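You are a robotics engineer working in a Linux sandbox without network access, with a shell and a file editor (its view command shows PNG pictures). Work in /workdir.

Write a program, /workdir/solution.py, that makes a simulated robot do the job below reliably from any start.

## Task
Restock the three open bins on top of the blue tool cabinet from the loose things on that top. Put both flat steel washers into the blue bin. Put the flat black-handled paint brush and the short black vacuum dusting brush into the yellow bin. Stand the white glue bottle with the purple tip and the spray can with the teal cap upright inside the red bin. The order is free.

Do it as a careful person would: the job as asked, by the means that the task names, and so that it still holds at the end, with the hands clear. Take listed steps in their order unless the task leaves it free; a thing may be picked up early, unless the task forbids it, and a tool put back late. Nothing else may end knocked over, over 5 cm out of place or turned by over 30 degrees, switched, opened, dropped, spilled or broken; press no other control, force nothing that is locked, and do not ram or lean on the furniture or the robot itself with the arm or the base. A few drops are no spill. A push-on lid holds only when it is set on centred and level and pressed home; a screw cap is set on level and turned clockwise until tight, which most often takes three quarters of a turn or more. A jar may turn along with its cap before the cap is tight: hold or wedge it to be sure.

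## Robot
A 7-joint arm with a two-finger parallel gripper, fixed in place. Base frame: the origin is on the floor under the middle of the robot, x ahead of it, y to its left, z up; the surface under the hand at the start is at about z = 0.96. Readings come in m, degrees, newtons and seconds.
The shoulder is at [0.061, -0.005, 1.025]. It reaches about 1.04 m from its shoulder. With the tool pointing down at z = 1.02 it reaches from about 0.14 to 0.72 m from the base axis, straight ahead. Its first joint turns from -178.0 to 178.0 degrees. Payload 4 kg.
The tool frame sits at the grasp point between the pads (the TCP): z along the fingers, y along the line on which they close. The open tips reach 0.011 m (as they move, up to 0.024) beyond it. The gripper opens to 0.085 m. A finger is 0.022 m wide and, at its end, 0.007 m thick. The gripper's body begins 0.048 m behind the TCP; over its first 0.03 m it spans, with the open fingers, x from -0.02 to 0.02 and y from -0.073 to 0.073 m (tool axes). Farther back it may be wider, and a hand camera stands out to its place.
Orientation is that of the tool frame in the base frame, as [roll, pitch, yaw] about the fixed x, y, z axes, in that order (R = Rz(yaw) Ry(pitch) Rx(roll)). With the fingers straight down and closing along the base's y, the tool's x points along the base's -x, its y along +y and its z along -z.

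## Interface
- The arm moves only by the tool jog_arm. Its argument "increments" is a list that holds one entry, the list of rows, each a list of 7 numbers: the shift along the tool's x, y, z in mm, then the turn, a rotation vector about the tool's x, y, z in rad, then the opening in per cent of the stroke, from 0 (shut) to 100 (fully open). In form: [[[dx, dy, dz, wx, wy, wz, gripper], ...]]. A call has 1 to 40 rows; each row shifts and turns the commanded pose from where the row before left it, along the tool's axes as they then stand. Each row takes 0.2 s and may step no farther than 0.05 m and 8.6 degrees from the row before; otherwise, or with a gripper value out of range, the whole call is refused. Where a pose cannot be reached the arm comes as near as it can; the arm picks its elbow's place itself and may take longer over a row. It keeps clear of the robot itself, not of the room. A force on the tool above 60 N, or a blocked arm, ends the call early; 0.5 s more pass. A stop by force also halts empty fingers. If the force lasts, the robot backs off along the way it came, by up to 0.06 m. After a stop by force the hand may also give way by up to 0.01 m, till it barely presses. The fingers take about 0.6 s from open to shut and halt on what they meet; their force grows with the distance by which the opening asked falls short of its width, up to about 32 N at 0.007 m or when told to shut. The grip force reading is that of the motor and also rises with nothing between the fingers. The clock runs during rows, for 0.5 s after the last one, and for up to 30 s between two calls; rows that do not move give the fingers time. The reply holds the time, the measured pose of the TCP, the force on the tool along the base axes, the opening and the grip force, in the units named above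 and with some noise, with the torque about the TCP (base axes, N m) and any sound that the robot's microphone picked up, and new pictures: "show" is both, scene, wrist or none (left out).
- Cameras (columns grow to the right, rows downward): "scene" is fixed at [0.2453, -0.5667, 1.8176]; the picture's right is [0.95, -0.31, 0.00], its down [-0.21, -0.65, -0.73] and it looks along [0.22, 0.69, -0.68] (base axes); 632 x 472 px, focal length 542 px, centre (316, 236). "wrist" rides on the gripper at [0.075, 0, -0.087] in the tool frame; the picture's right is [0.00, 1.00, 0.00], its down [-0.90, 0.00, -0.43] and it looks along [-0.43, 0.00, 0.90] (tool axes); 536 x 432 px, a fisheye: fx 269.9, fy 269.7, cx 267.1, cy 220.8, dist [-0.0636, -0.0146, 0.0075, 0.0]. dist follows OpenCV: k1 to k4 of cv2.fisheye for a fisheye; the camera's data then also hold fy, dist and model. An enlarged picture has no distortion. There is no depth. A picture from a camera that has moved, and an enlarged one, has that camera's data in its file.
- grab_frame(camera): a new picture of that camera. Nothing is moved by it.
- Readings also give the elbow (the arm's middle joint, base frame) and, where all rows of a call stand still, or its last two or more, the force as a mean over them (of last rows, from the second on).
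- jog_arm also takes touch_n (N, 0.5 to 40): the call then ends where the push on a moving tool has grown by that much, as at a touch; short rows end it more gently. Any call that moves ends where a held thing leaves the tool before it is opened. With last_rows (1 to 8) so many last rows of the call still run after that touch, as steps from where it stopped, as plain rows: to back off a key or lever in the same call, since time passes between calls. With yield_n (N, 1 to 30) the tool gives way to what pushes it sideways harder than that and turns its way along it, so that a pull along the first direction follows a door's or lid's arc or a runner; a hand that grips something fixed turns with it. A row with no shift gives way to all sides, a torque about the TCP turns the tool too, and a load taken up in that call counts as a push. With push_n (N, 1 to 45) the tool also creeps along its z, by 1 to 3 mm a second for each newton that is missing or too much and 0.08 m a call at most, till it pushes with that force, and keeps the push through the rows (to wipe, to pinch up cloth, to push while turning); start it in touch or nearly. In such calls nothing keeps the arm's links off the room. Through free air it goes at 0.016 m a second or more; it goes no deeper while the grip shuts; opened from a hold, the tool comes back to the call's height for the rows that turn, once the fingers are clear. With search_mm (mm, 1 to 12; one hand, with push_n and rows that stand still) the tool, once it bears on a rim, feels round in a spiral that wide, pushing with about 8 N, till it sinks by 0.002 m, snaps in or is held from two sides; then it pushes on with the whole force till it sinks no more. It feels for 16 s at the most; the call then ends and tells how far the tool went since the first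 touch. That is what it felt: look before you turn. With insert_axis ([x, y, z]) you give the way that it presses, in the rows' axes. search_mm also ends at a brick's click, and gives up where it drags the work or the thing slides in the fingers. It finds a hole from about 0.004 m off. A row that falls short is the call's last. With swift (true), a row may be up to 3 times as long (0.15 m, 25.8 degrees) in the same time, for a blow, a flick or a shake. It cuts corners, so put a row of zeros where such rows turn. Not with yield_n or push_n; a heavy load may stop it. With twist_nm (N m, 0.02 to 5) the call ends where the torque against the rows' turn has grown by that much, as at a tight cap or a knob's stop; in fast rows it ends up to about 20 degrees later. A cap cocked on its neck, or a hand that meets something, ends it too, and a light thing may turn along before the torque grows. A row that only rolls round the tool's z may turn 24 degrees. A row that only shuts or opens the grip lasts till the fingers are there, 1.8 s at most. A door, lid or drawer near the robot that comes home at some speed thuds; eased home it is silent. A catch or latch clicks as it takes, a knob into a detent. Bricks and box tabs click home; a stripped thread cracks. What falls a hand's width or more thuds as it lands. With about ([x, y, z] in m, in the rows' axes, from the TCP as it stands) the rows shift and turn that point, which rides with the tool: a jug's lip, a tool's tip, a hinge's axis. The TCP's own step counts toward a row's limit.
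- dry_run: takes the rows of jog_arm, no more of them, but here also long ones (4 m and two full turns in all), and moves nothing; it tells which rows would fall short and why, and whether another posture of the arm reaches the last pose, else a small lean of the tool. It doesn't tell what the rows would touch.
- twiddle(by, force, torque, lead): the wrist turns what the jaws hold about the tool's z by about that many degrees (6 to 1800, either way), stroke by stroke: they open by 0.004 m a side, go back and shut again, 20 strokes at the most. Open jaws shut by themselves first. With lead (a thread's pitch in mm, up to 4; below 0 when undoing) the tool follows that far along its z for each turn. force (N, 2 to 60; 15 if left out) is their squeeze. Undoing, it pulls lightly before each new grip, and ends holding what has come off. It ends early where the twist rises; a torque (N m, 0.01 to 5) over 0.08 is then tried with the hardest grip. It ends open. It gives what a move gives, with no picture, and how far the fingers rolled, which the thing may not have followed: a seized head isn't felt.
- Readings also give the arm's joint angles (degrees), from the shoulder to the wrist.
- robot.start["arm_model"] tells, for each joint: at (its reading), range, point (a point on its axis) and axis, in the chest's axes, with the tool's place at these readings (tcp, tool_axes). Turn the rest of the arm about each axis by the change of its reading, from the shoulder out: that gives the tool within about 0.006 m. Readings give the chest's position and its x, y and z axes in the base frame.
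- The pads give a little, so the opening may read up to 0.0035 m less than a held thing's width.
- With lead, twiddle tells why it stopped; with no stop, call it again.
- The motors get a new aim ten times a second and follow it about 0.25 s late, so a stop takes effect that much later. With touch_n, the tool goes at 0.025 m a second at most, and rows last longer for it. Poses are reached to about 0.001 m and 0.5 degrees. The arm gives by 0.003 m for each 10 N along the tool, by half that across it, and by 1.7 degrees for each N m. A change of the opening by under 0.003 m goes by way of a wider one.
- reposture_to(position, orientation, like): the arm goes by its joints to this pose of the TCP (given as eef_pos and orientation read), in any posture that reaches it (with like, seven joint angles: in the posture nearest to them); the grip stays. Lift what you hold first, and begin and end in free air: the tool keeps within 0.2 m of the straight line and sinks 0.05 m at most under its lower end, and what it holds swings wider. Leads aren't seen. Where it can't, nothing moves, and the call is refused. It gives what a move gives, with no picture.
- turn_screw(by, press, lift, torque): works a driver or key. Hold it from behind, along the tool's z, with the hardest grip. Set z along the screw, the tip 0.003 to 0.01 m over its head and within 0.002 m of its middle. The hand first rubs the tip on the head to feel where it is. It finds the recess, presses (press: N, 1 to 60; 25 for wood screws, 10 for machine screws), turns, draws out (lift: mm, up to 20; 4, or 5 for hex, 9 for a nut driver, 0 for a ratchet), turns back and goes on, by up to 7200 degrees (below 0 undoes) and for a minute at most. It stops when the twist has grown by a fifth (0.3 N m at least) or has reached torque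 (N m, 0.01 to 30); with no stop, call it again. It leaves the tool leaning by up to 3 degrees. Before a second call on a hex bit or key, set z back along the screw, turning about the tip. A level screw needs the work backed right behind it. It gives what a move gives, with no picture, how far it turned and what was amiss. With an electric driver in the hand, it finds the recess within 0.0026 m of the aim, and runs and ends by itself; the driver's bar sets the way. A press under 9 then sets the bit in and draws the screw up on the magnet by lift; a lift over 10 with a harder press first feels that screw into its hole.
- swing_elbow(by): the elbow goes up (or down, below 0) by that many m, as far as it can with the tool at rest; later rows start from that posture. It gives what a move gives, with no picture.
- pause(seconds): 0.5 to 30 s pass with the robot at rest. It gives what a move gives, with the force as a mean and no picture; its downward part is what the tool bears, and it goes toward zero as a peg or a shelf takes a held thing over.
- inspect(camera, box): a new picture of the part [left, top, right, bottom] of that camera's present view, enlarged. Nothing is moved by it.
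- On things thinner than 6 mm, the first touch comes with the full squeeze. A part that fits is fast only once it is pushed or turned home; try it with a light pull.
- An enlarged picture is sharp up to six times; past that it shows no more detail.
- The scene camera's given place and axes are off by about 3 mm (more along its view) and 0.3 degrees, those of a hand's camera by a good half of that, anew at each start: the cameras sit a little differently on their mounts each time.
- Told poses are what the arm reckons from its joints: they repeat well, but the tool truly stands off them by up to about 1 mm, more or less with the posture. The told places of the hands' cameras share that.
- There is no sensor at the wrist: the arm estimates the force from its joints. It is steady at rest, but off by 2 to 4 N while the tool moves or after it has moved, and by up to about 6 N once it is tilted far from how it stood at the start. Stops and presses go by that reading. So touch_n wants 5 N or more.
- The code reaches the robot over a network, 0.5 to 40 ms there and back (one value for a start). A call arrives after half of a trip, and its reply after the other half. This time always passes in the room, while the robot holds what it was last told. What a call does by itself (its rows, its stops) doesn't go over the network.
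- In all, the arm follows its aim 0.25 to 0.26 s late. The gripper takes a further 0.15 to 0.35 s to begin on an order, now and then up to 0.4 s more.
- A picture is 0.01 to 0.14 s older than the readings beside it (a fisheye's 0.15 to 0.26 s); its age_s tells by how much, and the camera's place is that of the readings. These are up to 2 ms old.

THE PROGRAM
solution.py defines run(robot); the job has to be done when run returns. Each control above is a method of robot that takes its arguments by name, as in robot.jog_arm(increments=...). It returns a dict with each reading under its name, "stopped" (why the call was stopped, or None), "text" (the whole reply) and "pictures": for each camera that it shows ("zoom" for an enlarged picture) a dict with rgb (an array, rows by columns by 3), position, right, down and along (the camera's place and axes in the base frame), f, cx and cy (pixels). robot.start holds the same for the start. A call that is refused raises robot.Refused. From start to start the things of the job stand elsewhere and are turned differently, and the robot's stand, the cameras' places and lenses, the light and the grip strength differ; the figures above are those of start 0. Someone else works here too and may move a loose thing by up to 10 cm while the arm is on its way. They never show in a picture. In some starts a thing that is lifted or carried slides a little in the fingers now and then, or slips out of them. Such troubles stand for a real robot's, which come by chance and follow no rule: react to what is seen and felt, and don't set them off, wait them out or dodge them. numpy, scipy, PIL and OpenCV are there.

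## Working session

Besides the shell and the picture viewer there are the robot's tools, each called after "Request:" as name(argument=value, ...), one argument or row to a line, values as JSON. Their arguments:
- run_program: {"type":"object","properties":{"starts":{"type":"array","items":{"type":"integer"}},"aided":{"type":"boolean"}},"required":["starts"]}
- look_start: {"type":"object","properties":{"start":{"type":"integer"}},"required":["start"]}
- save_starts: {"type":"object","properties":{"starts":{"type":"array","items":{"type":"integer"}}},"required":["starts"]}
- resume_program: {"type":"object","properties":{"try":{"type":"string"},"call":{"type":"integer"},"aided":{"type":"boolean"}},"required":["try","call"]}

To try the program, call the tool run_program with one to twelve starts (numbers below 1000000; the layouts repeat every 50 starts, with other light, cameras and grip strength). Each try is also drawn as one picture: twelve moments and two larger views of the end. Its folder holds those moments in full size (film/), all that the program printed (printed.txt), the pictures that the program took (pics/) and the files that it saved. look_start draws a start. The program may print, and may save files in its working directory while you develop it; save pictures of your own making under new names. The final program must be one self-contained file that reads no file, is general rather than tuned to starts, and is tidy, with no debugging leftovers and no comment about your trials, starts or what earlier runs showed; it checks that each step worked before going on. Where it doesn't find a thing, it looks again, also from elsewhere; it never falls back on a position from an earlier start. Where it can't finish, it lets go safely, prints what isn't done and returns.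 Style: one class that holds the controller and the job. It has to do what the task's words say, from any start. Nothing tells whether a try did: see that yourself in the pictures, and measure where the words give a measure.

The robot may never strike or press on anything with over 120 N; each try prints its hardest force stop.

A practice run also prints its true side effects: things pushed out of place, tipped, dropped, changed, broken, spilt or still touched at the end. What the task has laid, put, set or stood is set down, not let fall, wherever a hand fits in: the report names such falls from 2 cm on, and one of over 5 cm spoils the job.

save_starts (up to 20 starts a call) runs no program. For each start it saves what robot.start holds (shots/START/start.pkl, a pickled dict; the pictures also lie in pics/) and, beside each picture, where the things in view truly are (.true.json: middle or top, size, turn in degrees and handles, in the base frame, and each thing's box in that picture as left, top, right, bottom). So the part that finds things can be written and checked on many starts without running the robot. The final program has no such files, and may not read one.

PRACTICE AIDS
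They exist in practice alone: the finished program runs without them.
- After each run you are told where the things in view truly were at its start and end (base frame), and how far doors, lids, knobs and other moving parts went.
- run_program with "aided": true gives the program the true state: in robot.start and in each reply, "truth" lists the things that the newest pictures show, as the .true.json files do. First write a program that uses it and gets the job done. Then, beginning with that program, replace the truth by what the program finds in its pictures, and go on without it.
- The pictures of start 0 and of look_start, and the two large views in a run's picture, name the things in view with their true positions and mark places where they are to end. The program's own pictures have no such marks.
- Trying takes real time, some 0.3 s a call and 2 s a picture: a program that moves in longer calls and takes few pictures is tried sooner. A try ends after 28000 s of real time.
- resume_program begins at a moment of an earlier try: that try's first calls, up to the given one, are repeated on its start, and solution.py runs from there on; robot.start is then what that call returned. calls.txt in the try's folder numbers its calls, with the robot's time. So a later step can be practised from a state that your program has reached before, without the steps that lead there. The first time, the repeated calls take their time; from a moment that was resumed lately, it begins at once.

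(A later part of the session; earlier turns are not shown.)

Request:
run_program(
  starts=[103,104,106,108,109],
  aided=true,
)

```text
start 103: the program ran to its end; ended at 78 s after 31 calls; force stops 0; side effects: parts bin was pushed out of place; contact cleaner is still touched; contact cleaner/cap is still touched; picture: runs/023_start103/film.png
truly, at the start (base frame, m): washer middle [0.571, -0.008, 0.961], turned -129.0 degrees; parts bin middle [0.757, 0.08, 1.022], turned -90.0 degrees; washer middle [0.469, 0.083, 0.961], turned 88.0 degrees; black-handled paint brush middle [0.631, 0.2, 0.966], turned -90.0 degrees; parts bin middle [0.757, 0.3, 1.022], turned -90.0 degrees; black dusting brush attachment middle [0.558, 0.302, 0.979], turned -87.0 degrees; glue bottle middle [0.503, -0.012, 1.047], turned 140.0 degrees; parts bin top [0.706, -0.174, 0.964], turned 91.0 degrees; contact cleaner can middle [0.52, -0.146, 1.041], turned -5.0 degrees
truly, at the end (base frame, m): washer middle [0.571, -0.008, 0.961], turned -129.0 degrees; parts bin middle [0.757, 0.08, 1.022], turned -90.0 degrees; washer middle [0.469, 0.083, 0.961], turned 88.0 degrees; black-handled paint brush middle [0.631, 0.2, 0.966], turned -90.0 degrees; parts bin middle [0.757, 0.3, 1.022], turned -90.0 degrees; black dusting brush attachment middle [0.558, 0.302, 0.979], turned -87.0 degrees; glue bottle middle [0.503, -0.012, 1.047], turned 140.0 degrees; contact cleaner can middle [0.697, -0.144, 1.17], turned -10.0 degrees; lid middle [0.736, -0.144, 1.231], turned -10.0 degrees; parts bin middle [0.772, -0.176, 1.022], turned 88.0 degrees
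truly, parts that move: top tool cabinet drawer slides from 0 (shut) to 375 (open) mm: 0 at the start, 0 to 0 on the way, 0 at the end; second tool cabinet drawer slides from 0 (shut) to 375 (open) mm: 0 at the start, 0 to 0 on the way, 0 at the end
3 cycles 0:5,6,6,6,6 tilt 0 | 1:1,1,1,8,7 tilt 0 | 2:23,23,16 tilt 33 | [([0.697, -0.144, 1.17], 33), ([0.736, -0.144, 1.231], 33)] w0.0652

start 104: the program ran to its end; ended at 81 s after 32 calls; force stops 0; side effects: contact cleaner tipped; contact cleaner on the floor; contact cleaner/cap on the floor; picture: runs/023_start104/film.png
truly, at the start (base frame, m): washer middle [0.631, -0.08, 0.961], turned 148.0 degrees; parts bin middle [0.707, 0.03, 1.022], turned -90.0 degrees; washer middle [0.407, -0.076, 0.961], turned -70.0 degrees; black-handled paint brush middle [0.581, 0.15, 0.966], turned -90.0 degrees; parts bin middle [0.707, 0.25, 1.022], turned -90.0 degrees; black dusting brush attachment middle [0.508, 0.252, 0.979], turned -87.0 degrees; glue bottle middle [0.513, -0.102, 1.047], turned 66.0 degrees; parts bin top [0.715, -0.217, 0.964], turned 94.0 degrees; contact cleaner can middle [0.442, -0.217, 1.041], turned 21.0 degrees; lid middle [0.442, -0.217, 1.113], turned 21.0 degrees
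truly, at the end (base frame, m): washer middle [0.631, -0.08, 0.961], turned 148.0 degrees; parts bin middle [0.707, 0.03, 1.022], turned -90.0 degrees; black-handled paint brush middle [0.581, 0.15, 0.966], turned -90.0 degrees; parts bin middle [0.707, 0.25, 1.022], turned -90.0 degrees; black dusting brush attachment middle [0.508, 0.252, 0.979], turned -87.0 degrees; glue bottle middle [0.513, -0.102, 1.047], turned 66.0 degrees; parts bin top [0.715, -0.217, 0.964], turned 94.0 degrees; parts bin middle [0.715, -0.217, 1.022], turned 94.0 degrees
truly, parts that move: top tool cabinet drawer slides from 0 (shut) to 375 (open) mm: 0 at the start, 0 to 0 on the way, 0 at the end
3 cycles 0:0,0,1,2,5 tilt 0 | 1:1,1,1,4,3 tilt 2 | 2:0,0,0,1121 thud, thud, thud tilt 111 | [([-0.127, -0.246, 0.033], 90)] w0.0

start 106: the program ran to its end; ended at 369 s after 129 calls; force stops 0; side effects: none; picture: runs/023_start106/film.png
truly, at the start (base frame, m): washer middle [0.459, 0.054, 0.961], turned 140.0 degrees; parts bin middle [0.707, -0.02, 1.022], turned -90.0 degrees; washer middle [0.419, -0.039, 0.961], turned -95.0 degrees; black-handled paint brush middle [0.581, 0.1, 0.966], turned -90.0 degrees; parts bin middle [0.707, 0.2, 1.022], turned -90.0 degrees; black dusting brush attachment middle [0.508, 0.202, 0.979], turned -87.0 degrees; glue bottle middle [0.538, -0.103, 1.047], turned -45.0 degrees; parts bin top [0.716, -0.2, 0.964], turned -89.0 degrees; contact cleaner can middle [0.433, -0.288, 1.041], turned 146.0 degrees; lid middle [0.433, -0.288, 1.113], turned 146.0 degrees
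truly, at the end (base frame, m): washer middle [0.459, 0.054, 0.961], turned 140.0 degrees; parts bin middle [0.707, -0.02, 1.022], turned -90.0 degrees; washer middle [0.419, -0.039, 0.961], turned -95.0 degrees; black-handled paint brush middle [0.581, 0.1, 0.966], turned -90.0 degrees; parts bin middle [0.707, 0.2, 1.022], turned -90.0 degrees; black dusting brush attachment middle [0.508, 0.202, 0.979], turned -87.0 degrees; glue bottle middle [0.538, -0.103, 1.047], turned -45.0 degrees; parts bin top [0.716, -0.2, 0.964], turned -89.0 degrees; contact cleaner can middle [0.437, -0.289, 1.041], turned 147.0 degrees; lid middle [0.437, -0.289, 1.113], turned 147.0 degrees; parts bin middle [0.716, -0.2, 1.022], turned -89.0 degrees; top tool cabinet drawer middle [0.508, -0.02, 0.841], slid to 0.0 (shut 0.0, open 0.375)
truly, parts that move: top tool cabinet drawer slides from 0 (shut) to 375 (open) mm: 0 at the start, 0 to 0 on the way, 0 at the end
14 cycles

start 108: the program ran to its end; ended at 79 s after 29 calls; force stops 0; side effects: contact cleaner tipped; contact cleaner on the floor; contact cleaner/cap on the floor; picture: runs/023_start108/film.png
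truly, at the start (base frame, m): washer middle [0.459, 0.259, 0.961], turned -134.0 degrees; parts bin middle [0.757, 0.03, 1.022], turned -90.0 degrees; washer middle [0.586, -0.237, 0.961], turned -3.0 degrees; black-handled paint brush middle [0.546, 0.082, 0.966], turned -145.0 degrees; parts bin middle [0.757, 0.25, 1.022], turned -90.0 degrees; black dusting brush attachment middle [0.558, 0.252, 0.979], turned -87.0 degrees; glue bottle middle [0.555, -0.123, 1.047], turned -86.0 degrees; parts bin top [0.757, -0.19, 0.964], turned -90.0 degrees; contact cleaner can middle [0.511, -0.208, 1.041], turned -91.0 degrees
truly, at the end (base frame, m): washer middle [0.459, 0.259, 0.961], turned -134.0 degrees; parts bin middle [0.757, 0.03, 1.022], turned -90.0 degrees; washer middle [0.586, -0.237, 0.961], turned -3.0 degrees; black-handled paint brush middle [0.546, 0.082, 0.966], turned -145.0 degrees; parts bin middle [0.757, 0.25, 1.022], turned -90.0 degrees; black dusting brush attachment middle [0.558, 0.252, 0.979], turned -87.0 degrees; glue bottle middle [0.555, -0.123, 1.047], turned -86.0 degrees; parts bin top [0.757, -0.19, 0.964], turned -90.0 degrees; parts bin middle [0.757, -0.19, 1.022], turned -90.0 degrees; top tool cabinet drawer middle [0.558, 0.03, 0.841], slid to 0.0 (shut 0.0, open 0.375)
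truly, parts that move: top tool cabinet drawer slides from 0 (shut) to 375 (open) mm: 0 at the start, 0 to 0 on the way, 0 at the end
3 cycles 2:1,0,0,0,1102 thud, thud, thud, thud tilt 98 | [([-0.228, -0.642, 0.033], 90)] w0.0

start 109: the program ran to its end; ended at 373 s after 141 calls; force stops 0; side effects: none; picture: runs/023_start109/film.png
truly, at the start (base frame, m): washer middle [0.406, 0.038, 0.961], turned -50.0 degrees; parts bin middle [0.657, 0.03, 1.022], turned -90.0 degrees; washer middle [0.371, -0.024, 0.961], turned 80.0 degrees; black-handled paint brush middle [0.456, 0.038, 0.966], turned -173.0 degrees; parts bin middle [0.657, 0.25, 1.022], turned -90.0 degrees; black dusting brush attachment middle [0.458, 0.252, 0.979], turned -87.0 degrees; glue bottle middle [0.457, -0.136, 1.047], turned -180.0 degrees; parts bin top [0.657, -0.19, 0.964], turned -90.0 degrees; contact cleaner can middle [0.382, -0.224, 1.041], turned -93.0 degrees; lid middle [0.382, -0.224, 1.113], turned -93.0 degrees; parts bin middle [0.657, -0.19, 1.022], turned -90.0 degrees
truly, at the end (base frame, m): washer middle [0.406, 0.038, 0.961], turned -50.0 degrees; parts bin middle [0.657, 0.03, 1.022], turned -90.0 degrees; washer middle [0.371, -0.024, 0.961], turned 80.0 degrees; black-handled paint brush middle [0.456, 0.038, 0.966], turned -173.0 degrees; parts bin middle [0.657, 0.25, 1.022], turned -90.0 degrees; black dusting brush attachment middle [0.458, 0.252, 0.979], turned -87.0 degrees; glue bottle middle [0.457, -0.136, 1.047], turned -180.0 degrees; parts bin top [0.657, -0.194, 0.964], turned -88.0 degrees; contact cleaner can middle [0.384, -0.23, 1.041], turned -100.0 degrees; lid middle [0.384, -0.23, 1.113], turned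 -100.0 degrees; parts bin middle [0.657, -0.194, 1.022], turned -88.0 degrees; top tool cabinet drawer middle [0.458, 0.03, 0.841], slid to 0.0 (shut 0.0, open 0.375)
truly, parts that move: top tool cabinet drawer slides from 0 (shut) to 375 (open) mm: 0 at the start, 0 to 0 on the way, 0 at the end
14 cycles 5:0,7,7,7,6 tilt 0 | 6:1,1,1,8,8 tilt 0 | 7:26,26,26,25,26 tilt 0 | 8:1,0,5,4,4 tilt 0 | 10:1,7,8,7,12 tilt 0 | 13:23,22,23,23,29 tilt 1
```

```bash
cd /workdir; ls; ls dev src runs; wc -l src/*; cat dev/build.sh; cat src/a_head.py
```

```text
dev
pics
runs
shots
solution.py
src
start0
dev:
avg.py
base.py
build.sh
core.py
draw.py
ed.py
ev.py
feat.py
lay.pkl
lib.py
ls.py
ls2.py
m.py
m_scene_0.png
m_scene_18.png
m_scene_27.png
m_scene_36.png
m_scene_45.png
m_scene_9.png
m_wrist_0.png
m_wrist_18.png
m_wrist_27.png
m_wrist_36.png
m_wrist_45.png
m_wrist_9.png
mklay.py
mont.py
o2.py
o3.py
ortho.py
ov.py
replay.py
t1.py
t2.py
tail_can.py
tail_carry.py
tail_drag.py
tail_log.py
tail_truth.py
tail_wash.py
tf.py
tplan.py
tr.py
tround.py
tround2.py
v.png
wa.py
wb.py
wg.py
wims.pkl
zs.py

runs:
004_start0
005_start3
006_start42
007_start19
007_start21
007_start41
008_start0
009_start0
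010_start0
011_start0
012_start1
012_start2
012_start3
012_start5
012_start6
012_start7
013_start6
014_start6
015_start6
016_start6
017_start0
017_start5
018_start7
019_start50
019_start69
019_start71
020_start100
020_start101
020_start102
020_start103
020_start104
020_start105
020_start106
020_start107
021_start105
022_start106
022_start108
022_start109
022_start110
022_start111
022_start112
022_start113
022_start114
023_start103
023_start104
023_start106
023_start108
023_start109

src:
a_head.py
b_see.py
c_look.py
d_plan.py
e_move.py
f_job.py
  364 src/a_head.py
  297 src/b_see.py
  145 src/c_look.py
  202 src/d_plan.py
   74 src/e_move.py
  142 src/f_job.py
 1224 total
#!/bin/bash
# usage: build.sh [tail names...]
cd /workdir
cat src/[a-y]_*.py > solution.py
for t in "$@"; do cat dev/tail_$t.py >> solution.py; done
python3 -c "import ast;ast.parse(open('/workdir/solution.py').read())"
"""Restock the three bins on the tool cabinet from the loose things on its top.

Lengths are in metres, angles in radians, and poses are 4 x 4 matrices in the base frame.
Most helpers work on whole batches of poses, so that plans and fits can be found by sampling.
"""
from collections import namedtuple
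from contextlib import suppress
from types import SimpleNamespace

import cv2
import numpy as np
from scipy import fft
from scipy.ndimage import map_coordinates
from scipy.spatial.transform import Rotation

TOP = 0.96                    # height of the mat on the cabinet
BIN_FLOOR = 0.004             # heights above the mat
BIN_HEIGHT = 0.125
BIN_ROOM = (0.110, 0.068)     # half length and half width of a bin's floor
MAT = (0.223, 0.334)          # half depth and half width of the mat
STROKE = 0.085
FAR = 0.09                    # nothing farther off than this matters for clearance
HOVER = 0.06                  # the last look at a thing is taken this far before the grip
NEAR = 0.025                  # the last stretch of setting down goes straight down
ATTEMPTS = 6                  # for each thing
CAMERA = np.array([0.075, 0, -0.087])
DOWN = np.diag([1.0, -1.0, -1.0, 1.0])

# A shape is a list of solids: middle x, y, z, half sizes x, y, z, and a radius added in x and y.
# A bin's x runs from its low front to its back. The cabinet has its rim, the wall and the shelf.
SHAPES = {
    "cabinet": [(-0.227, 0, 0, 0.004, 0.342, 0.012, 0), (0.227, 0, 0, 0.004, 0.342, 0.012, 0),
                (0, -0.338, 0, 0.231, 0.004, 0.012, 0), (0, 0.338, 0, 0.231, 0.004, 0.012, 0),
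                (0.44, 0, 0.5, 0.2, 1.0, 0.6, 0), (0, 0.565, 0.5, 0.3, 0.2, 0.6, 0)],
    "bin": [(0, -0.073, 0.0625, 0.1175, 0.002, 0.0625, 0),
            (0, 0.073, 0.0625, 0.1175, 0.002, 0.0625, 0),
            (0.112, 0, 0.0625, 0.006, 0.075, 0.0625, 0),
            (-0.114, 0, 0.035, 0.0035, 0.075, 0.035, 0),
            (-0.114, -0.069, 0.0625, 0.0035, 0.006, 0.0625, 0),
            (-0.114, 0.069, 0.0625, 0.0035, 0.006, 0.0625, 0)],
    "spray can": [(0, 0, 0.088, 0, 0, 0.088, 0.033)],
    "glue bottle": [(0, 0, 0.054, 0, 0, 0.054, 0.033), (0, 0, 0.115, 0, 0, 0.007, 0.024),
                    (0, 0, 0.136, 0, 0, 0.014, 0.0145), (0, 0, 0.162, 0, 0, 0.013, 0.006)],
    "paint brush": [(-0.035, 0, 0.006, 0.045, 0, 0.006, 0.0095),
                    (0.058, 0, 0.006, 0.038, 0.021, 0.006, 0)],
    "dusting brush": [(0, 0, -0.015, 0, 0, 0.041, 0.0145), (0.0155, 0, 0.039, 0, 0, 0.019, 0.023)],
    "washer": [(0, 0, 0.0013, 0, 0, 0.0013, 0.012)],
}

# For each kind of thing, in the order of work: its bin, how many there are, its width where it is
# gripped and the least that reads as a hold, the openings with which the fingers come, squeeze and
# go, the pitch and roll of the tool that it bears, and how far back from its middle it is gripped.
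# The can is taken aslant, to reach its body below the push-on cap. A washer is squeezed only lightly,
# or it springs out from between the fingertips.
Handling = namedtuple("Handling", "bin count width least come squeeze go pitch roll span")
JOB = {
    "spray can": Handling("red", 1, 0.066, 0.050, 0.085, [0], 0.080, (0.85, 1.15), 0, 0),
    "glue bottle": Handling("red", 1, 0.0285, 0.019, 0.060, [0], 0.052, (-0.3, 0.9), 0, 0),
    "paint brush": Handling("yellow", 1, 0.016, 0.007, 0.036, [0], 0.025, (-0.5, 0.7), 0, -0.07),
    "dusting brush": Handling("yellow", 1, 0.029, 0.019, 0.052, [0], 0.038, (-0.5, 0.7), 0.4, -0.04),
    "washer": Handling("blue", 2, 0.024, 0.0224, 0.038, [0.0255, 0.0215], 0.030, (0, 0), 0, 0),
}
BINS = ("red", "blue", "yellow")
TALL = {"spray can": 0.033, "glue bottle": 0.021}     # height of the axis when it lies

# For the flat things: the height of the outline and of the top, and the least score of a sighting.
Flat = namedtuple("Flat", "outline top score")
FLAT = {"washer": Flat(0.002, 0.0025, 0.7), "paint brush": Flat(0.008, 0.011, 0.47),
        "dusting brush": Flat(0.018, 0.033, 0.62)}

# The choices in setting down, lowest and highest: x and y in the bin, the tool's yaw, its added lean
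# in x and y, the gap left below, and the shift in x and y and the outward lean above the bin.
PLACING = np.array([(-0.09, -0.05, -2.6, -0.6, -0.6, 0, -0.12, -0.08, 0),
                    (0.09, 0.05, 2.6, 0.6, 0.6, 0.016, 0.04, 0.08, 0.5)])

# Colours as ranges of OpenCV's hue, saturation and value.
COLOURS = {
    "red": [((0, 105, 28), (9, 255, 255)), ((162, 105, 28), (180, 255, 255))],
    "yellow": [((17, 115, 70), (34, 255, 255))],
    "blue": [((101, 80, 35), (122, 255, 255))],
    "teal": [((76, 80, 45), (98, 255, 255))],
    "purple": [((125, 65, 55), (152, 255, 255))],
    "white": [((0, 0, 105), (180, 70, 255))],
    "label": [((0, 0, 85), (180, 80, 255)), ((76, 60, 45), (98, 255, 255))],
}


def shift(x=0.0, y=0.0, z=0.0):
    step = np.stack(np.broadcast_arrays(x, y, z), -1)
    pose = np.tile(np.eye(4), step.shape[:-1] + (1, 1))
    pose[..., :3, 3] = step
    return pose


def turn(x=0.0, y=0.0, z=0.0):
    vector = np.stack(np.broadcast_arrays(x, y, z), -1)
    pose = np.tile(np.eye(4), vector.shape[:-1] + (1, 1))
    matrix = Rotation.from_rotvec(vector.reshape(-1, 3)).as_matrix()
    pose[..., :3, :3] = matrix.reshape(vector.shape[:-1] + (3, 3))
    return pose


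def lean(x, y):
    """The turn that swings what points down toward the level direction (x, y), by its length."""
    return turn(y, -x)


def ground(x, y, heading, height=0.0):
    return shift(x, y, TOP + height) @ turn(z=heading)


def heading_of(pose):
    return np.arctan2(pose[..., 1, 0], pose[..., 0, 0])


def wrap(angle):
    return (angle + np.pi) % (2 * np.pi) - np.pi


def tool_pose(reading):
    pose = shift(*reading["eef_pos"])
    pose[:3, :3] = Rotation.from_euler("xyz", reading["orientation"], degrees=True).as_matrix()
    return pose


def to_pose(vector):
    x, y, z, lean_x, lean_y, yaw = np.moveaxis(vector, -1, 0)
    return shift(x, y, z) @ lean(lean_x, lean_y) @ turn(z=yaw) @ DOWN


def to_vector(pose):
    """A tool pose as its place, its lean in x and y, and its yaw, which is least facing outward."""
    (x, y, z), finger = np.moveaxis(pose[..., :3, 3], -1, 0), np.moveaxis(pose[..., :3, 2], -1, 0)
    leaning = finger[:2] / np.sinc(np.arccos(np.clip(-finger[2], -1, 1)) / np.pi)
    azimuth = np.arctan2(y, x)
    return np.stack([x, y, z, *leaning, azimuth + wrap(heading_of(lean(*-leaning) @ pose) - azimuth)], -1)


def between(start, end, count):
    """Poses on the straight ways from each start to its end."""
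    start, end = to_vector(start), to_vector(end)
    end[..., 5] = start[..., 5] + wrap(end[..., 5] - start[..., 5])
    return to_pose(np.linspace(start, end, count, axis=-2))


def apart(first, second):
    """How far two poses are apart, a turn counted at an arm of 0.12 m."""
    difference = (first - second)[..., :3, :] * (0.085, 0.085, 0.085, 1)
    return np.linalg.norm(difference, axis=(-2, -1))


def apply(pose, points):
    return points @ np.swapaxes(pose[..., :3, :3], -1, -2) + pose[..., None, :3, 3]


def over(value, limit, scale):
    """A penalty that is nil up to the limit and one at a scale beyond it."""
    return (np.maximum(value - limit, 0) / scale) ** 2


def ring(radius, z, count=16):
    angle = np.arange(count) * 2 * np.pi / count
    return np.column_stack([radius * np.cos(angle), radius * np.sin(angle), np.full(count, z)])


def along(corners, step):
    """Evenly spaced points on a line through the corners."""
    corners = np.array(corners, float)
    way = np.r_[0, np.cumsum(np.linalg.norm(np.diff(corners, axis=0), axis=1))]
    at = np.linspace(0, way[-1], max(2, round(way[-1] / step) + 1))
    return np.column_stack([np.interp(at, way, column) for column in corners.T])


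def skin(solids):
    """Points spread over the sides of a shape."""
    points = []
    for x, y, z, half_x, half_y, half_z, radius in solids:
        circle = apply(turn(z=np.pi / 16), ring(1, 0))
        edge = np.sign(circle) * (half_x, half_y, 0) + radius * circle
        edge = along([*edge, edge[0]], 0.012)[:-1] + (x, y, z)
        spiral = np.tile(edge, (int(np.ceil(half_z / 0.03 - 0.25)), 1))
        spiral[:, 2] += np.linspace(-half_z, half_z, len(spiral))
        points += [edge - (0, 0, half_z), spiral, edge + (0, 0, half_z)]
    return np.vstack(points)


def body(kind, base, rest=np.eye(4), solids=None):
    """A thing: its level frame on what it rests on, and how its shape lies in that frame."""
    return SimpleNamespace(kind=kind, base=base, rest=rest, solids=solids or SHAPES[kind])


def distance(points, bodies):
    """Signed distance from each point to the nearest of the bodies, up to FAR."""
    flat = np.ascontiguousarray(points.reshape(-1, 3).T, np.float32)
    nearest = np.full(flat.shape[1], FAR, np.float32)
    for thing in bodies:
        solids = np.array(thing.solids, np.float32)
        inverse = np.linalg.inv(thing.base @ thing.rest).astype(np.float32)
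        local = inverse[:3, :3] @ flat + inverse[:3, 3:]
        extent = solids[:, 3:6] + solids[:, 6:] + 0.07
        low, high = (solids[:, :3] - extent).min(0), (solids[:, :3] + extent).max(0)
        near = np.flatnonzero(((local > low[:, None]) & (local < high[:, None])).all(0))
        local, best = local[:, near], nearest[near]
        for solid in solids:
            x, y, z = np.abs(local - solid[:3, None]) - solid[3:6, None]
            best = np.minimum(best, corner_distance(corner_distance(x, y) - solid[6], z))
        nearest[near] = best
    return nearest.reshape(points.shape[:-1])


def corner_distance(a, b):
    return np.sqrt(np.maximum(a, 0) ** 2 + np.maximum(b, 0) ** 2) + np.minimum(np.maximum(a, b), 0)


def tip_reach(width):
    """How far the fingertips stand beyond the TCP: they swing on links as they open."""
    return np.sqrt(0.0572 ** 2 - (width / 2 - 0.0059) ** 2) - 0.033


def tip_corners(width):
    return np.array([(x, side * (width / 2 + y), tip_reach(width))
                     for x in (-0.011, 0.011) for y in (0, 0.007) for side in (-1, 1)])


def hand_balls(width):
    """The fingers, the gripper, its cameras and the wrist as balls (x, y, z, radius), tool frame."""
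    inner, tip = 500 * width, 1000 * tip_reach(width)
    knuckle = (np.interp(width, (0, 0.03, 0.06, STROKE), (56, 60.5, 62.5, 62)), -63 - 295 * width)
    side = [(x, inner + 3.5, tip - 4, 4.5) for x in (-7, 0, 7)]
    side += [(x, inner + 6.5, tip - z, 7) for x in (-4, 4) for z in (12, 23, 34)]
    side += [(x, y, z, 7) for x in (-7.5, 7.5) for y, z in along([(inner + 24, tip - 50), knuckle], 12)]
    side += [(x, y, z, 7) for x in (-13, 13) for y, z in along([(inner + 7, tip - 45), (13, -78)], 19)]
    side += [(0, 12, -63, 16), (0, 27, -83, 17), (-47, 10, -91, 9), (-47, 10, -112, 10),
             (-39, 10, -91, 9), (84, 7, -90, 8), (91, 7, -103, 8), (71, 7, -96, 8), (78, 7, -109, 8),
             (64, 34, -152, 14), (64, 12, -152, 14), (44, 34, -152, 14)]
    middle = [(*point, 8) for point in ring(30, -110, 14)]
    middle += [(58, 0, -112, 7), (45, 0, -118, 7), (0, 0, -310, 50)]
    middle += [(0, 0, z, 39) for z in (-138, -160, -190, -220, -250, -280)]
    side = np.array(side)
    return np.vstack([side, side * (1, -1, 1, 1), middle]) / 1000


def project(view, points):
    """Columns and rows of points in a view's picture."""
    ray = points - view["position"]
    x, y, z = ray @ view["right"], ray @ view["down"], ray @ view["along"]
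    if view.get("model") == "fisheye":
        radius = np.hypot(x, y) + 1e-9
        angle = np.minimum(np.arctan2(radius, z), 1.5)
        scale = angle * np.polyval([*view["dist"][::-1], 1], angle ** 2) / radius
    else:
        scale = 1 / np.maximum(z, 0.01)
    return (view["cx"] - 0.5 + view["f"] * scale * x,
            view["cy"] - 0.5 + view.get("fy", view["f"]) * scale * y)


def sample(view, image, points, outside=0.0):
    column, row = project(view, points)
    return map_coordinates(image, [row, column], order=1, cval=outside, output=np.float32)


def colour_mask(view, colour):
    return np.any([cv2.inRange(view["hsv"], low, high) for low, high in COLOURS[colour]], axis=0)


def disc(radius):
    return cv2.getStructuringElement(cv2.MORPH_ELLIPSE, (2 * radius + 1,) * 2)


def grow(mask, pixels):
    return cv2.dilate(mask.astype(np.uint8), disc(pixels)) > 0


def silhouette(view, bodies):
    """The pixels of a view that the hulls of these bodies cover."""
    mask = np.zeros(view["rgb"].shape[:2], np.uint8)
    for thing in bodies:
        pixels = np.column_stack(project(view, apply(thing.base @ thing.rest, skin(thing.solids))))
        cv2.fillConvexPoly(mask, cv2.convexHull(pixels.round().astype(np.int32)), 1)
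    return mask > 0


def coloured_parts(kind):
    """The convex parts of a bin (named by its colour) or of a tall thing, by their colour.

    The first colour is the one whose outline shows sharply.
    """
    if kind == "spray can":
        cap = [ring(0.033, z, 30) for z in (0.131, 0.15, 0.17)] + [ring(0.029, 0.1755, 30)]
        return {"teal": [np.vstack(cap)], "label": [ring(0.031, z, 12) for z in (0.008, 0.05, 0.09)]}
    if kind == "glue bottle":
        collar = [ring(0.0143, z, 20) for z in (0.134, 0.141, 0.149)]
        nozzle = [ring(0.007, 0.153, 8), ring(0.005, 0.164, 8), ring(0.003, 0.175, 8)]
        return {"purple": [np.vstack(collar), np.vstack(nozzle)],
                "white": [ring(0.017, 0.092), ring(0.014, 0.108)]}
    high = np.array([(-0.1165, 0.075, 0.125), (0.1165, 0.075, 0.125), (-0.116, 0.073, 0.069)])
    low = np.array([(-0.113, 0.071, 0.001), (0.113, 0.071, 0.001)])
    mirror = np.array((1, -1, 1))
    side = np.array([high[0], high[1], low[1], low[0]])
    walls = [side, side * mirror, [high[1], high[1] * mirror, low[1] * mirror, low[1]],
             [high[2], high[2] * mirror, low[0] * mirror, low[0]], [*low, *low[::-1] * mirror]]
    return {kind: [np.vstack([along([wall[i - 1], wall[i]], 0.012) for i in range(4)])
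                   for wall in walls]}


def contour(eye, parts):
    """Which points of the convex parts lie on their common outline, as seen from the eye."""
    sight = np.vstack(parts).mean(0) - eye
    across = np.linalg.svd(sight[None])[2][1:]
    canvas, drawn = np.zeros((1000, 1000), np.uint8), []
    for part in parts:
        ray = part - eye
        flat = ray @ across.T * (sight @ sight / np.maximum(ray @ sight, 1e-4))[:, None]
        drawn.append(np.int32(np.clip(1500 * flat + 500, 2, 997)))
        cv2.fillConvexPoly(canvas, cv2.convexHull(drawn[-1]), 1)
    column, row = np.vstack(drawn).T
    return grow(canvas == 0, 1)[row, column]


def lying(height, roll=0.0):
    """The rest of a shape whose z runs along the ground frame's x at this height."""
    return shift(z=height) @ turn(x=roll) @ turn(y=np.pi / 2)


def outlines(kind, on_mat):
    """For each way that a flat thing can lie: its rest, and its outline as seen from above.

    An outline is a list of (line, shade). The thing is on the left of each line, and the shade
    tells how much brighter it is there. In a bin it is not brightness but greyness that counts.
    """
    circle = ring(1, 0, 24)[[*range(24), 0], :2]
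    if kind == "washer":
        return [(np.eye(4), [(0.012 * circle, 1), (0.0065 * circle[::-1], 1.5)])]
    if kind == "paint brush":
        side = np.array([(0.029, 0.02), (0.021, 0.012), (0.008, 0.0065), (-0.01, 0.0065),
                         (-0.06, 0.009), (-0.083, 0.0065)])
        inner, edge, outer = ([*half, *half[::-1] * (1, -1)]
                              for half in (side + (0, by) for by in (-0.002, 0, 0.0015)))
        ferrule = [(0.057, -0.021), (0.057, 0.021), (0.0305, 0.021), (0.0305, -0.021), (0.057, -0.021)]
        bristles = [(0.057, -0.021), (0.092, -0.022), (0.092, 0.022), (0.057, 0.021)]
        return [(np.eye(4), [(outer, -0.4), (inner, 0.4), (ferrule, 1), (bristles, 0.7)] if on_mat
                 else [([*edge, *bristles, edge[0]], 1)])]
    tube = [(0.016, 0.0145), (-0.055, 0.0135), (-0.055, -0.0135), (0.016, -0.0145)]
    arc = circle[[*range(16, 24), *range(9)]] * (0.021, 0.027)
    dark = -1 if on_mat else 1
    return [(lying(0.018, roll), [(tube, dark), (arc + (0.039, 0.0155 * np.sin(roll)), 0.6 * dark)])
            for roll in (-1.9, 1.9, np.pi)]


def stencil(outline):
    """An outline as weighted points, x + iy: on its edge with their normals, and inside it."""
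    grid = np.mgrid[-0.09:0.1:0.004, -0.046:0.05:0.004].reshape(2, -1).T
    edge, normals, tones = [], [], np.zeros(len(grid))
    for line, shade in outline:
        inside = [cv2.pointPolygonTest(np.float32(line), point, True) > 0.001 for point in grid]
        line = along(line, 0.002) @ (1, 1j)
        edge += [*(line[1:] + line[:-1]) / 2]
        normals += [*1j * np.diff(line) * shade]
        tones[inside] += shade * np.sign((line[:-1].conj() @ line[1:]).imag)
    return SimpleNamespace(edge=np.array(edge), normals=normals / np.abs(normals).sum(),
                           fill=grid[tones != 0] @ (1, 1j),
                           tones=tones[tones != 0] / np.abs(tones).sum())
```

```bash
cd /workdir; cat src/b_see.py
```

```text
class Restocker:
    """Finds the things, plans grips and ways that keep clear, and does and checks the job."""

    def __init__(self, robot):
        self.robot = robot
        self.reading = robot.start
        self.aim = self.pose
        self.opening = STROKE
        self.random = np.random.default_rng(0)
        model = robot.start["arm_model"]
        joints = np.array(model["point"])
        self.shoulder = robot.start["chest position"] + np.r_[joints[0, :2], joints[1, 2]]
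        self.links = np.linalg.norm(np.diff([*joints[[1, 3, 5]], model["tcp"]], axis=0), axis=1)
        self.cabinet = None
        self.bins = {}
        self.contents = {colour: [] for colour in BINS}     # what lay in the bins beforehand
        self.things = []                                    # the things of the job, as last seen
        self.held = None

    def minimise(self, cost, low, high, first=600, rounds=10, batch=150, seeds=()):
        """Search a box of parameters for the least cost, in ever finer steps round the best."""
        low, high = np.array(low, float), np.array(high, float)
        share = self.random.beta(1.5, 1.5, (first, len(low)))
        tried = np.vstack([*seeds, low + share * (high - low)])
        costs = cost(tried)
        for spread, keep in zip(np.geomspace(0.12, 0.003, rounds), np.geomspace(20, 3, rounds)):
            best = np.argsort(costs)[:round(keep)]
            steps = self.random.normal(0, spread, (batch, len(low))) * (high - low)
            steps *= self.random.random(steps.shape) < max(0.35, 2.5 / len(low))
            fresh = np.clip(tried[self.random.choice(best, batch)] + steps, low, high)
            tried, costs = np.vstack([tried[best], fresh]), np.r_[costs[best], cost(fresh)]
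        return tried[costs.argmin()], costs.min()

    # ---------------------------------------------------------------- seeing

    def view(self, picture, on_hand):
        """A picture with its colours and the pixels that the arm or the lens's rim hides."""
        view = dict(picture, on_hand=on_hand)
        view["hsv"] = cv2.cvtColor(cv2.GaussianBlur(view["rgb"], (0, 0), 0.7), cv2.COLOR_RGB2HSV)
        hidden = np.zeros(view["rgb"].shape[:2], np.uint8)
        if view.get("model") == "fisheye":
            hidden[:] = 1
            cv2.circle(hidden, (round(view["cx"]), round(view["cy"])), round(0.97 * view["f"]), 0, -1)
        balls = hand_balls(self.reading["gripper_width"])
        forearm = apply(self.pose, np.array([(0, 0, -self.links[2]), (0, 0, -0.2)]))
        arm = along([self.shoulder - (0, 0, 0.3), self.shoulder, self.reading["elbow"], *forearm], 0.03)
        for middle, radius in [*zip(apply(self.pose, balls[:, :3]), balls[:, 3] + 0.003),
                               *((point, 0.075) for point in arm)]:
            ray = middle - view["position"]
            if ray @ view["along"] > 0.03:
                across = np.linalg.svd(ray[None])[2][1:]
                edge = np.column_stack(project(view, middle + ring(radius, 0)[:, :2] @ across))
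                cv2.fillConvexPoly(hidden, cv2.convexHull(edge.round().astype(np.int32)), 1)
        view["hidden"] = hidden > 0
        if self.held:
            view["hidden"] |= silhouette(view, [body(self.held.kind, self.pose @ self.held.base,
                                                     self.held.rest)])
        return view

    @staticmethod
    def beyond(view, colour, points):
        """By how many pixels points lie outside a colour (inside: below 0; hidden: not a number)."""
        if colour not in view:
            mask = colour_mask(view, colour).astype(np.uint8)
            gap = (cv2.distanceTransform(1 - mask, cv2.DIST_L2, 3) + mask - 0.5
                   - cv2.distanceTransform(mask, cv2.DIST_L2, 3))
            view[colour] = np.where(view["hidden"], np.float32(np.nan), gap.clip(-99, 99))
        return sample(view, view[colour], points, np.nan)

    def landmarks(self):
        """The bins by their colours and the tall things by their kinds."""
        return self.bins | {thing.kind: thing for thing in self.things if thing.kind in TALL}

    def in_sight(self, view, kind, pose, points):
        """Those points of a thing at a pose, if one is given, that no other landmark hides."""
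        if pose is None:
            return points
        rays = view["position"] - apply(pose, points)
        rays *= np.minimum(0.35 / np.linalg.norm(rays, axis=1, keepdims=True), 1)
        way = apply(pose, points) + np.linspace(0, 1, 60)[:, None, None] * rays
        others = [thing for name, thing in self.landmarks().items() if name != kind]
        return points[distance(way, others).min(0) > 0.003]

    def marks(self, views, kind, pose=None):
        """For each view and each colour of a thing, the points at which that colour is to be seen."""
        return [(view, colour, self.in_sight(view, kind, pose, np.vstack(parts)[::3]))
                for colour, parts in coloured_parts(kind).items() for view in views]

    def stray(self, marks, poses):
        """The share of a thing's marks that would lie outside their colours at each pose."""
        total, weight = 0.06, 0.1
        for view, colour, points in marks:
            gap = self.beyond(view, colour, apply(poses, points))
            total += np.nan_to_num(np.sqrt(np.clip(gap - 1, 0, 20) / 20), nan=0.06).sum(-1)
            weight += np.where(np.isnan(gap), 0.1, 1).sum(-1)
        return total / weight

    def fit(self, views, kind, near, span, rest=np.eye(4), first=600):
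        """The ground frame, within a span (x, y, heading) of another, that suits a thing's colours.

        Also gives the misfit: near 0 where its outline is seen there, 1 where it is not.
        """
        def stray(tries):
            return self.stray(marks, ground(*tries.T) @ rest)

        def misfit(tries):
            poses, total, weight = ground(*tries.T) @ rest, 1, 1
            for view, points in zip(views, edges):
                slack = 0.003 if view["on_hand"] else 0.012
                slack = 1 + slack * view["f"] / np.linalg.norm(placed[0][0] - view["position"])
                gap = np.abs(self.beyond(view, colour, apply(poses, points))) / slack
                trust = 1.0 if view["on_hand"] else 0.5
                total += trust * np.nan_to_num(1 - np.exp(-gap ** 2), nan=0.1).sum(-1)
                weight += trust * np.where(np.isnan(gap), 0.1, 1).sum(-1)
            return total / weight + (0 if kind in BINS else stray(tries))

        colour, parts = next(iter(coloured_parts(kind).items()))
        middle, fine = np.r_[near[:2, 3], heading_of(near)], np.minimum(span, (0.015, 0.015, 0.1))
        if span[0] > fine[0]:
            marks = self.marks(views, kind)
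            middle, _ = self.minimise(stray, middle - span, middle + span, first, 8, 100, [middle])
        for reach in (fine, fine / 3):
            pose = ground(*middle) @ rest
            marks, placed = self.marks(views, kind, pose), [apply(pose, part) for part in parts]
            edges = [self.in_sight(view, kind, pose, np.vstack(parts)[contour(view["position"], placed)])
                     for view in views]
            middle, cost = self.minimise(misfit, middle - reach, middle + reach, 80, 5, 30, [middle])
        return ground(*middle), cost

    def find_cabinet(self, views):
        """Fit the blue rim with the dark mat inside it."""
        corners = np.array([(1, 1), (-1, 1), (-1, -1), (1, -1), (1, 1)])
        rim, inside = (along(np.column_stack([corners * np.add(MAT, by), np.full(5, z)]), 0.03)
                       for by, z in ((0.004, 0.012), (-0.02, 0)))
        maps = []
        for view in views:
            off = cv2.distanceTransform(np.uint8(~colour_mask(view, "blue")), cv2.DIST_L2, 3)
            on_top = (view["hsv"][..., 2] < 90) & (view["hsv"][..., 1] < 80)
            on_top |= colour_mask(view, "red") | colour_mask(view, "yellow")
            maps += [(view, np.sqrt(np.minimum(off / 20, 1)), rim),
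                     (view, cv2.GaussianBlur(np.float32(~on_top), (0, 0), 3), inside)]

        def cost(tries):
            poses = ground(*tries.T)
            return np.mean([sample(view, image, apply(poses, points), 0.7).mean(-1)
                            for view, image, points in maps], axis=0)

        best, misfit = self.minimise(cost, (0.4, -0.25, -0.2), (0.85, 0.25, 0.2), 3000, 12, 200)
        return body("cabinet", ground(*best)) if misfit < 0.6 else None

    def find_bin(self, views, colour):
        """The likeliest ground frame of a bin, anywhere on the cabinet, and its misfit."""
        fits = []
        while len(fits) < 12 and not any(misfit < 0.4 for _, misfit in fits):
            rough, _ = self.fit(views, colour, self.cabinet.base, (0.18, 0.29, np.pi), first=2500)
            fits += [self.fit(views, colour, rough @ turn(z=quarter * np.pi / 2), (0.05, 0.05, 0.4),
                              first=150) for quarter in range(4)]
        self.note("bin", colour, [round(float(f[1]), 2) for f in fits])
        return min(fits, key=lambda fit: fit[1])

    def find_tall(self, views, kind, near, span):
        """The sighting, if any, of a tall thing within a span of a place, standing or fallen over."""
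        stands, misfit = self.fit(views, kind, near, (*span, 0), first=2500)
        self.note("tall", kind, misfit)
        if misfit > 0.5:
            rest = lying(TALL[kind]) @ shift(z=-0.088)
            lies, other = self.fit(views, kind, near, (*span, np.pi), rest, first=8000)
            self.note("lying", kind, other)
            if other < min(misfit, 0.8):
                return [body(kind, lies, rest)]
        return [body(kind, stands)] if misfit < 0.8 else []

    def surface(self, view, colour, height, others, window=None):
        """A view redrawn from above, 1 mm to the pixel, on the mat or on a bin's floor.

        Gives the frame of the drawing, the points that its pixels show, and which of them are not
        hidden by the hand, the bins or the other things.
        """
        owner, half = (self.bins[colour], BIN_ROOM) if colour else (self.cabinet, MAT)
        frame = owner.base @ shift(z=BIN_FLOOR if colour else 0)
        low, high = -np.array(half), np.array(half)
        if window:
            middle = (np.linalg.inv(frame) @ window[0])[:2, 3].clip(low, high)
            low, high = np.maximum(low, middle - window[1]), np.minimum(high, middle + window[1])
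        frame = frame @ shift(*low)
        x, y = np.mgrid[0:high[0] - low[0]:0.001, 0:high[1] - low[1]:0.001]
        points = apply(frame, np.stack([x, y, np.full_like(x, height)], -1))
        hidden = sample(view, np.float32(view["hidden"]), points, 1) > 0
        eye = apply(np.linalg.inv(frame), view["position"][None])[0]
        shadow = np.zeros(x.shape, np.uint8)
        for thing in [*self.bins.values(), *others]:
            for solids in [[solid] for solid in thing.solids] if thing is owner else [thing.solids]:
                ray = apply(np.linalg.inv(frame) @ thing.base @ thing.rest, skin(solids)) - eye
                cast = eye + ray * ((height - eye[2]) / np.minimum(ray[:, 2:], -0.005))
                cv2.fillConvexPoly(shadow, cv2.convexHull(np.int32(1000 * cast[:, 1::-1])), 1)
        return frame, points, ~grow(hidden | (shadow > 0), 4)

    def find_flat(self, view, kind, colour=None, window=None):
        """The best matches of a flat thing in a view, on the mat or in a bin, each with its score."""
        others = [thing for thing in self.things
                  if thing.kind in TALL or (kind == "dusting brush" != thing.kind and not colour)]
        frame, points, seen = self.surface(view, colour, FLAT[kind].outline, others, window)
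        if seen.sum() < 500:
            return []
        pixel = view["f"] * 0.001 / np.linalg.norm(points[seen].mean(0) - view["position"])
        rgb = cv2.GaussianBlur(np.float32(view["rgb"]), (0, 0), max(0.5, 0.5 * pixel))
        shade = -np.log(np.ptp(rgb, axis=2) + 40) if colour else np.log(rgb.mean(2) + 10)
        shade = cv2.GaussianBlur(sample(view, shade, points), (0, 0), 0.8)
        if kind == "dusting brush" and not colour:      # black on black: its fine detail gives it away
            detail = np.hypot(*np.gradient(shade - cv2.GaussianBlur(shade, (0, 0), 2)))
            detail = 1 - np.exp(-(detail / (4 * np.median(detail[seen]))) ** 2)
            shade = 0.5 * cv2.morphologyEx(shade - 2 * detail, cv2.MORPH_OPEN, disc(3))
            shade = cv2.GaussianBlur(cv2.dilate(shade, disc(1)), (0, 0), 1.5)
        slope = np.tensordot((1, 1j), np.gradient(shade), 1)
        tone = np.tanh(2 * (shade - np.median(shade[seen])))
        share = 0 if kind == "washer" else 0.4
        slope *= (1 - share) * seen / np.hypot(np.abs(slope), 0.04)
        tone *= share * seen
        found = []
        for rest, outline in outlines(kind, not colour):
            for place, score in self.matches(slope, tone, stencil(outline),
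                                             1 if kind == "washer" else 72):
                found.append(body(kind, frame @ shift(*place[:2]) @ turn(z=place[2]), rest))
                found[-1].score = score
        self.note("flat", kind, colour, [round(float(f.score), 2) for f in self.distinct(found)[:3]])
        return self.distinct([thing for thing in found if thing.score > FLAT[kind].score])

    def find_contents(self, view, colour):
        """Boxes round whatever lies in a bin: all that has not the hue of its floor."""
        frame, points, seen = self.surface(view, colour, 0.008, self.things)
        rgb = np.stack([sample(view, view["rgb"][..., band], points) for band in range(3)], -1)
        hue = cv2.GaussianBlur(rgb + 1, (0, 0), 1.5)
        hue /= hue.sum(-1, keepdims=True)
        floor = np.median(hue[seen], axis=0) - 1 / 3
        foreign = seen & ((hue - 1 / 3) @ floor < 0.4 * floor @ floor)
        boxes = []
        for blob in cv2.findContours(np.uint8(grow(foreign, 3)), cv2.RETR_EXTERNAL,
                                     cv2.CHAIN_APPROX_SIMPLE)[0]:
            (x, y), (length, width), angle = cv2.minAreaRect(blob[..., ::-1])
            if length * width > 400:
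                boxes.append(body("contents", frame @ shift(x / 1000, y / 1000) @ turn(z=np.radians(angle)),
                                  solids=[(0, 0, 0.02, length / 2000, width / 2000, 0.02, 0)]))
                self.note("contents", colour, x, y, length, width)
        return boxes

    def matches(self, slope, tone, marks, headings):
        """The few places (x, y, heading) where a stencil suits a drawing's slopes and tones best."""
        def cost(places):
            spin = np.exp(1j * places[:, 2:])
            score = 0
            for image, points, weights in ((slope, marks.edge, marks.normals * spin),
                                           (tone, marks.fill, marks.tones)):
                cells = 1000 * (points * spin + (places[:, :2] @ (1, 1j))[:, None])
                values = map_coordinates(image, [cells.real, cells.imag], order=1)
                score += (values * weights.conj()).real.sum(-1)
            return -score

        def spectrum(points, weights):
            stamp = np.zeros(size, np.complex64)
            cells = np.round(points / 0.002)
            np.add.at(stamp, (np.int32(cells.real), np.int32(cells.imag)), weights)
            return fft.fft2(stamp).conj()

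        rows, columns = len(tone) // 2, len(tone.T) // 2
        size = [fft.next_fast_len(side + 52) for side in (rows, columns)]
        slopes, tones = (fft.fft2(np.complex64(image[:2 * rows, :2 * columns])
                                  .reshape(rows, 2, columns, 2).mean((1, 3)), size)
                         for image in (slope, tone))
        angles = np.arange(headings) * 2 * np.pi / headings
        scores = [fft.ifft2(slopes * spectrum(marks.edge * spin, marks.normals * spin)
                            + tones * spectrum(marks.fill * spin, marks.tones)).real[:rows, :columns]
                  for spin in np.exp(1j * angles)]
        best, which = np.max(scores, axis=0), np.argmax(scores, axis=0)
        span = (0.004, 0.004, 0.08 * (headings > 1))
        for _ in range(3):
            i, j = np.unravel_index(best.argmax(), best.shape)
            best[max(i - 8, 0):i + 9, max(j - 8, 0):j + 9] = -1
            place = np.array([0.002 * i, 0.002 * j, angles[which[i, j]]])
            place, lowest = self.minimise(cost, place - span, place + span, 80, 6, 30, [place])
            yield place, -lowest

    @staticmethod
    def distinct(matches):
        """The matches from best to worst, without those that repeat a better one."""
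        kept = []
        for match in sorted(matches, key=lambda thing: -thing.score):
            if all(np.linalg.norm(match.base[:2, 3] - other.base[:2, 3]) > 0.018 for other in kept):
                kept.append(match)
        return kept

    def note(self, *words):
        pass

    @property
    def pose(self):
        return tool_pose(self.reading)
```

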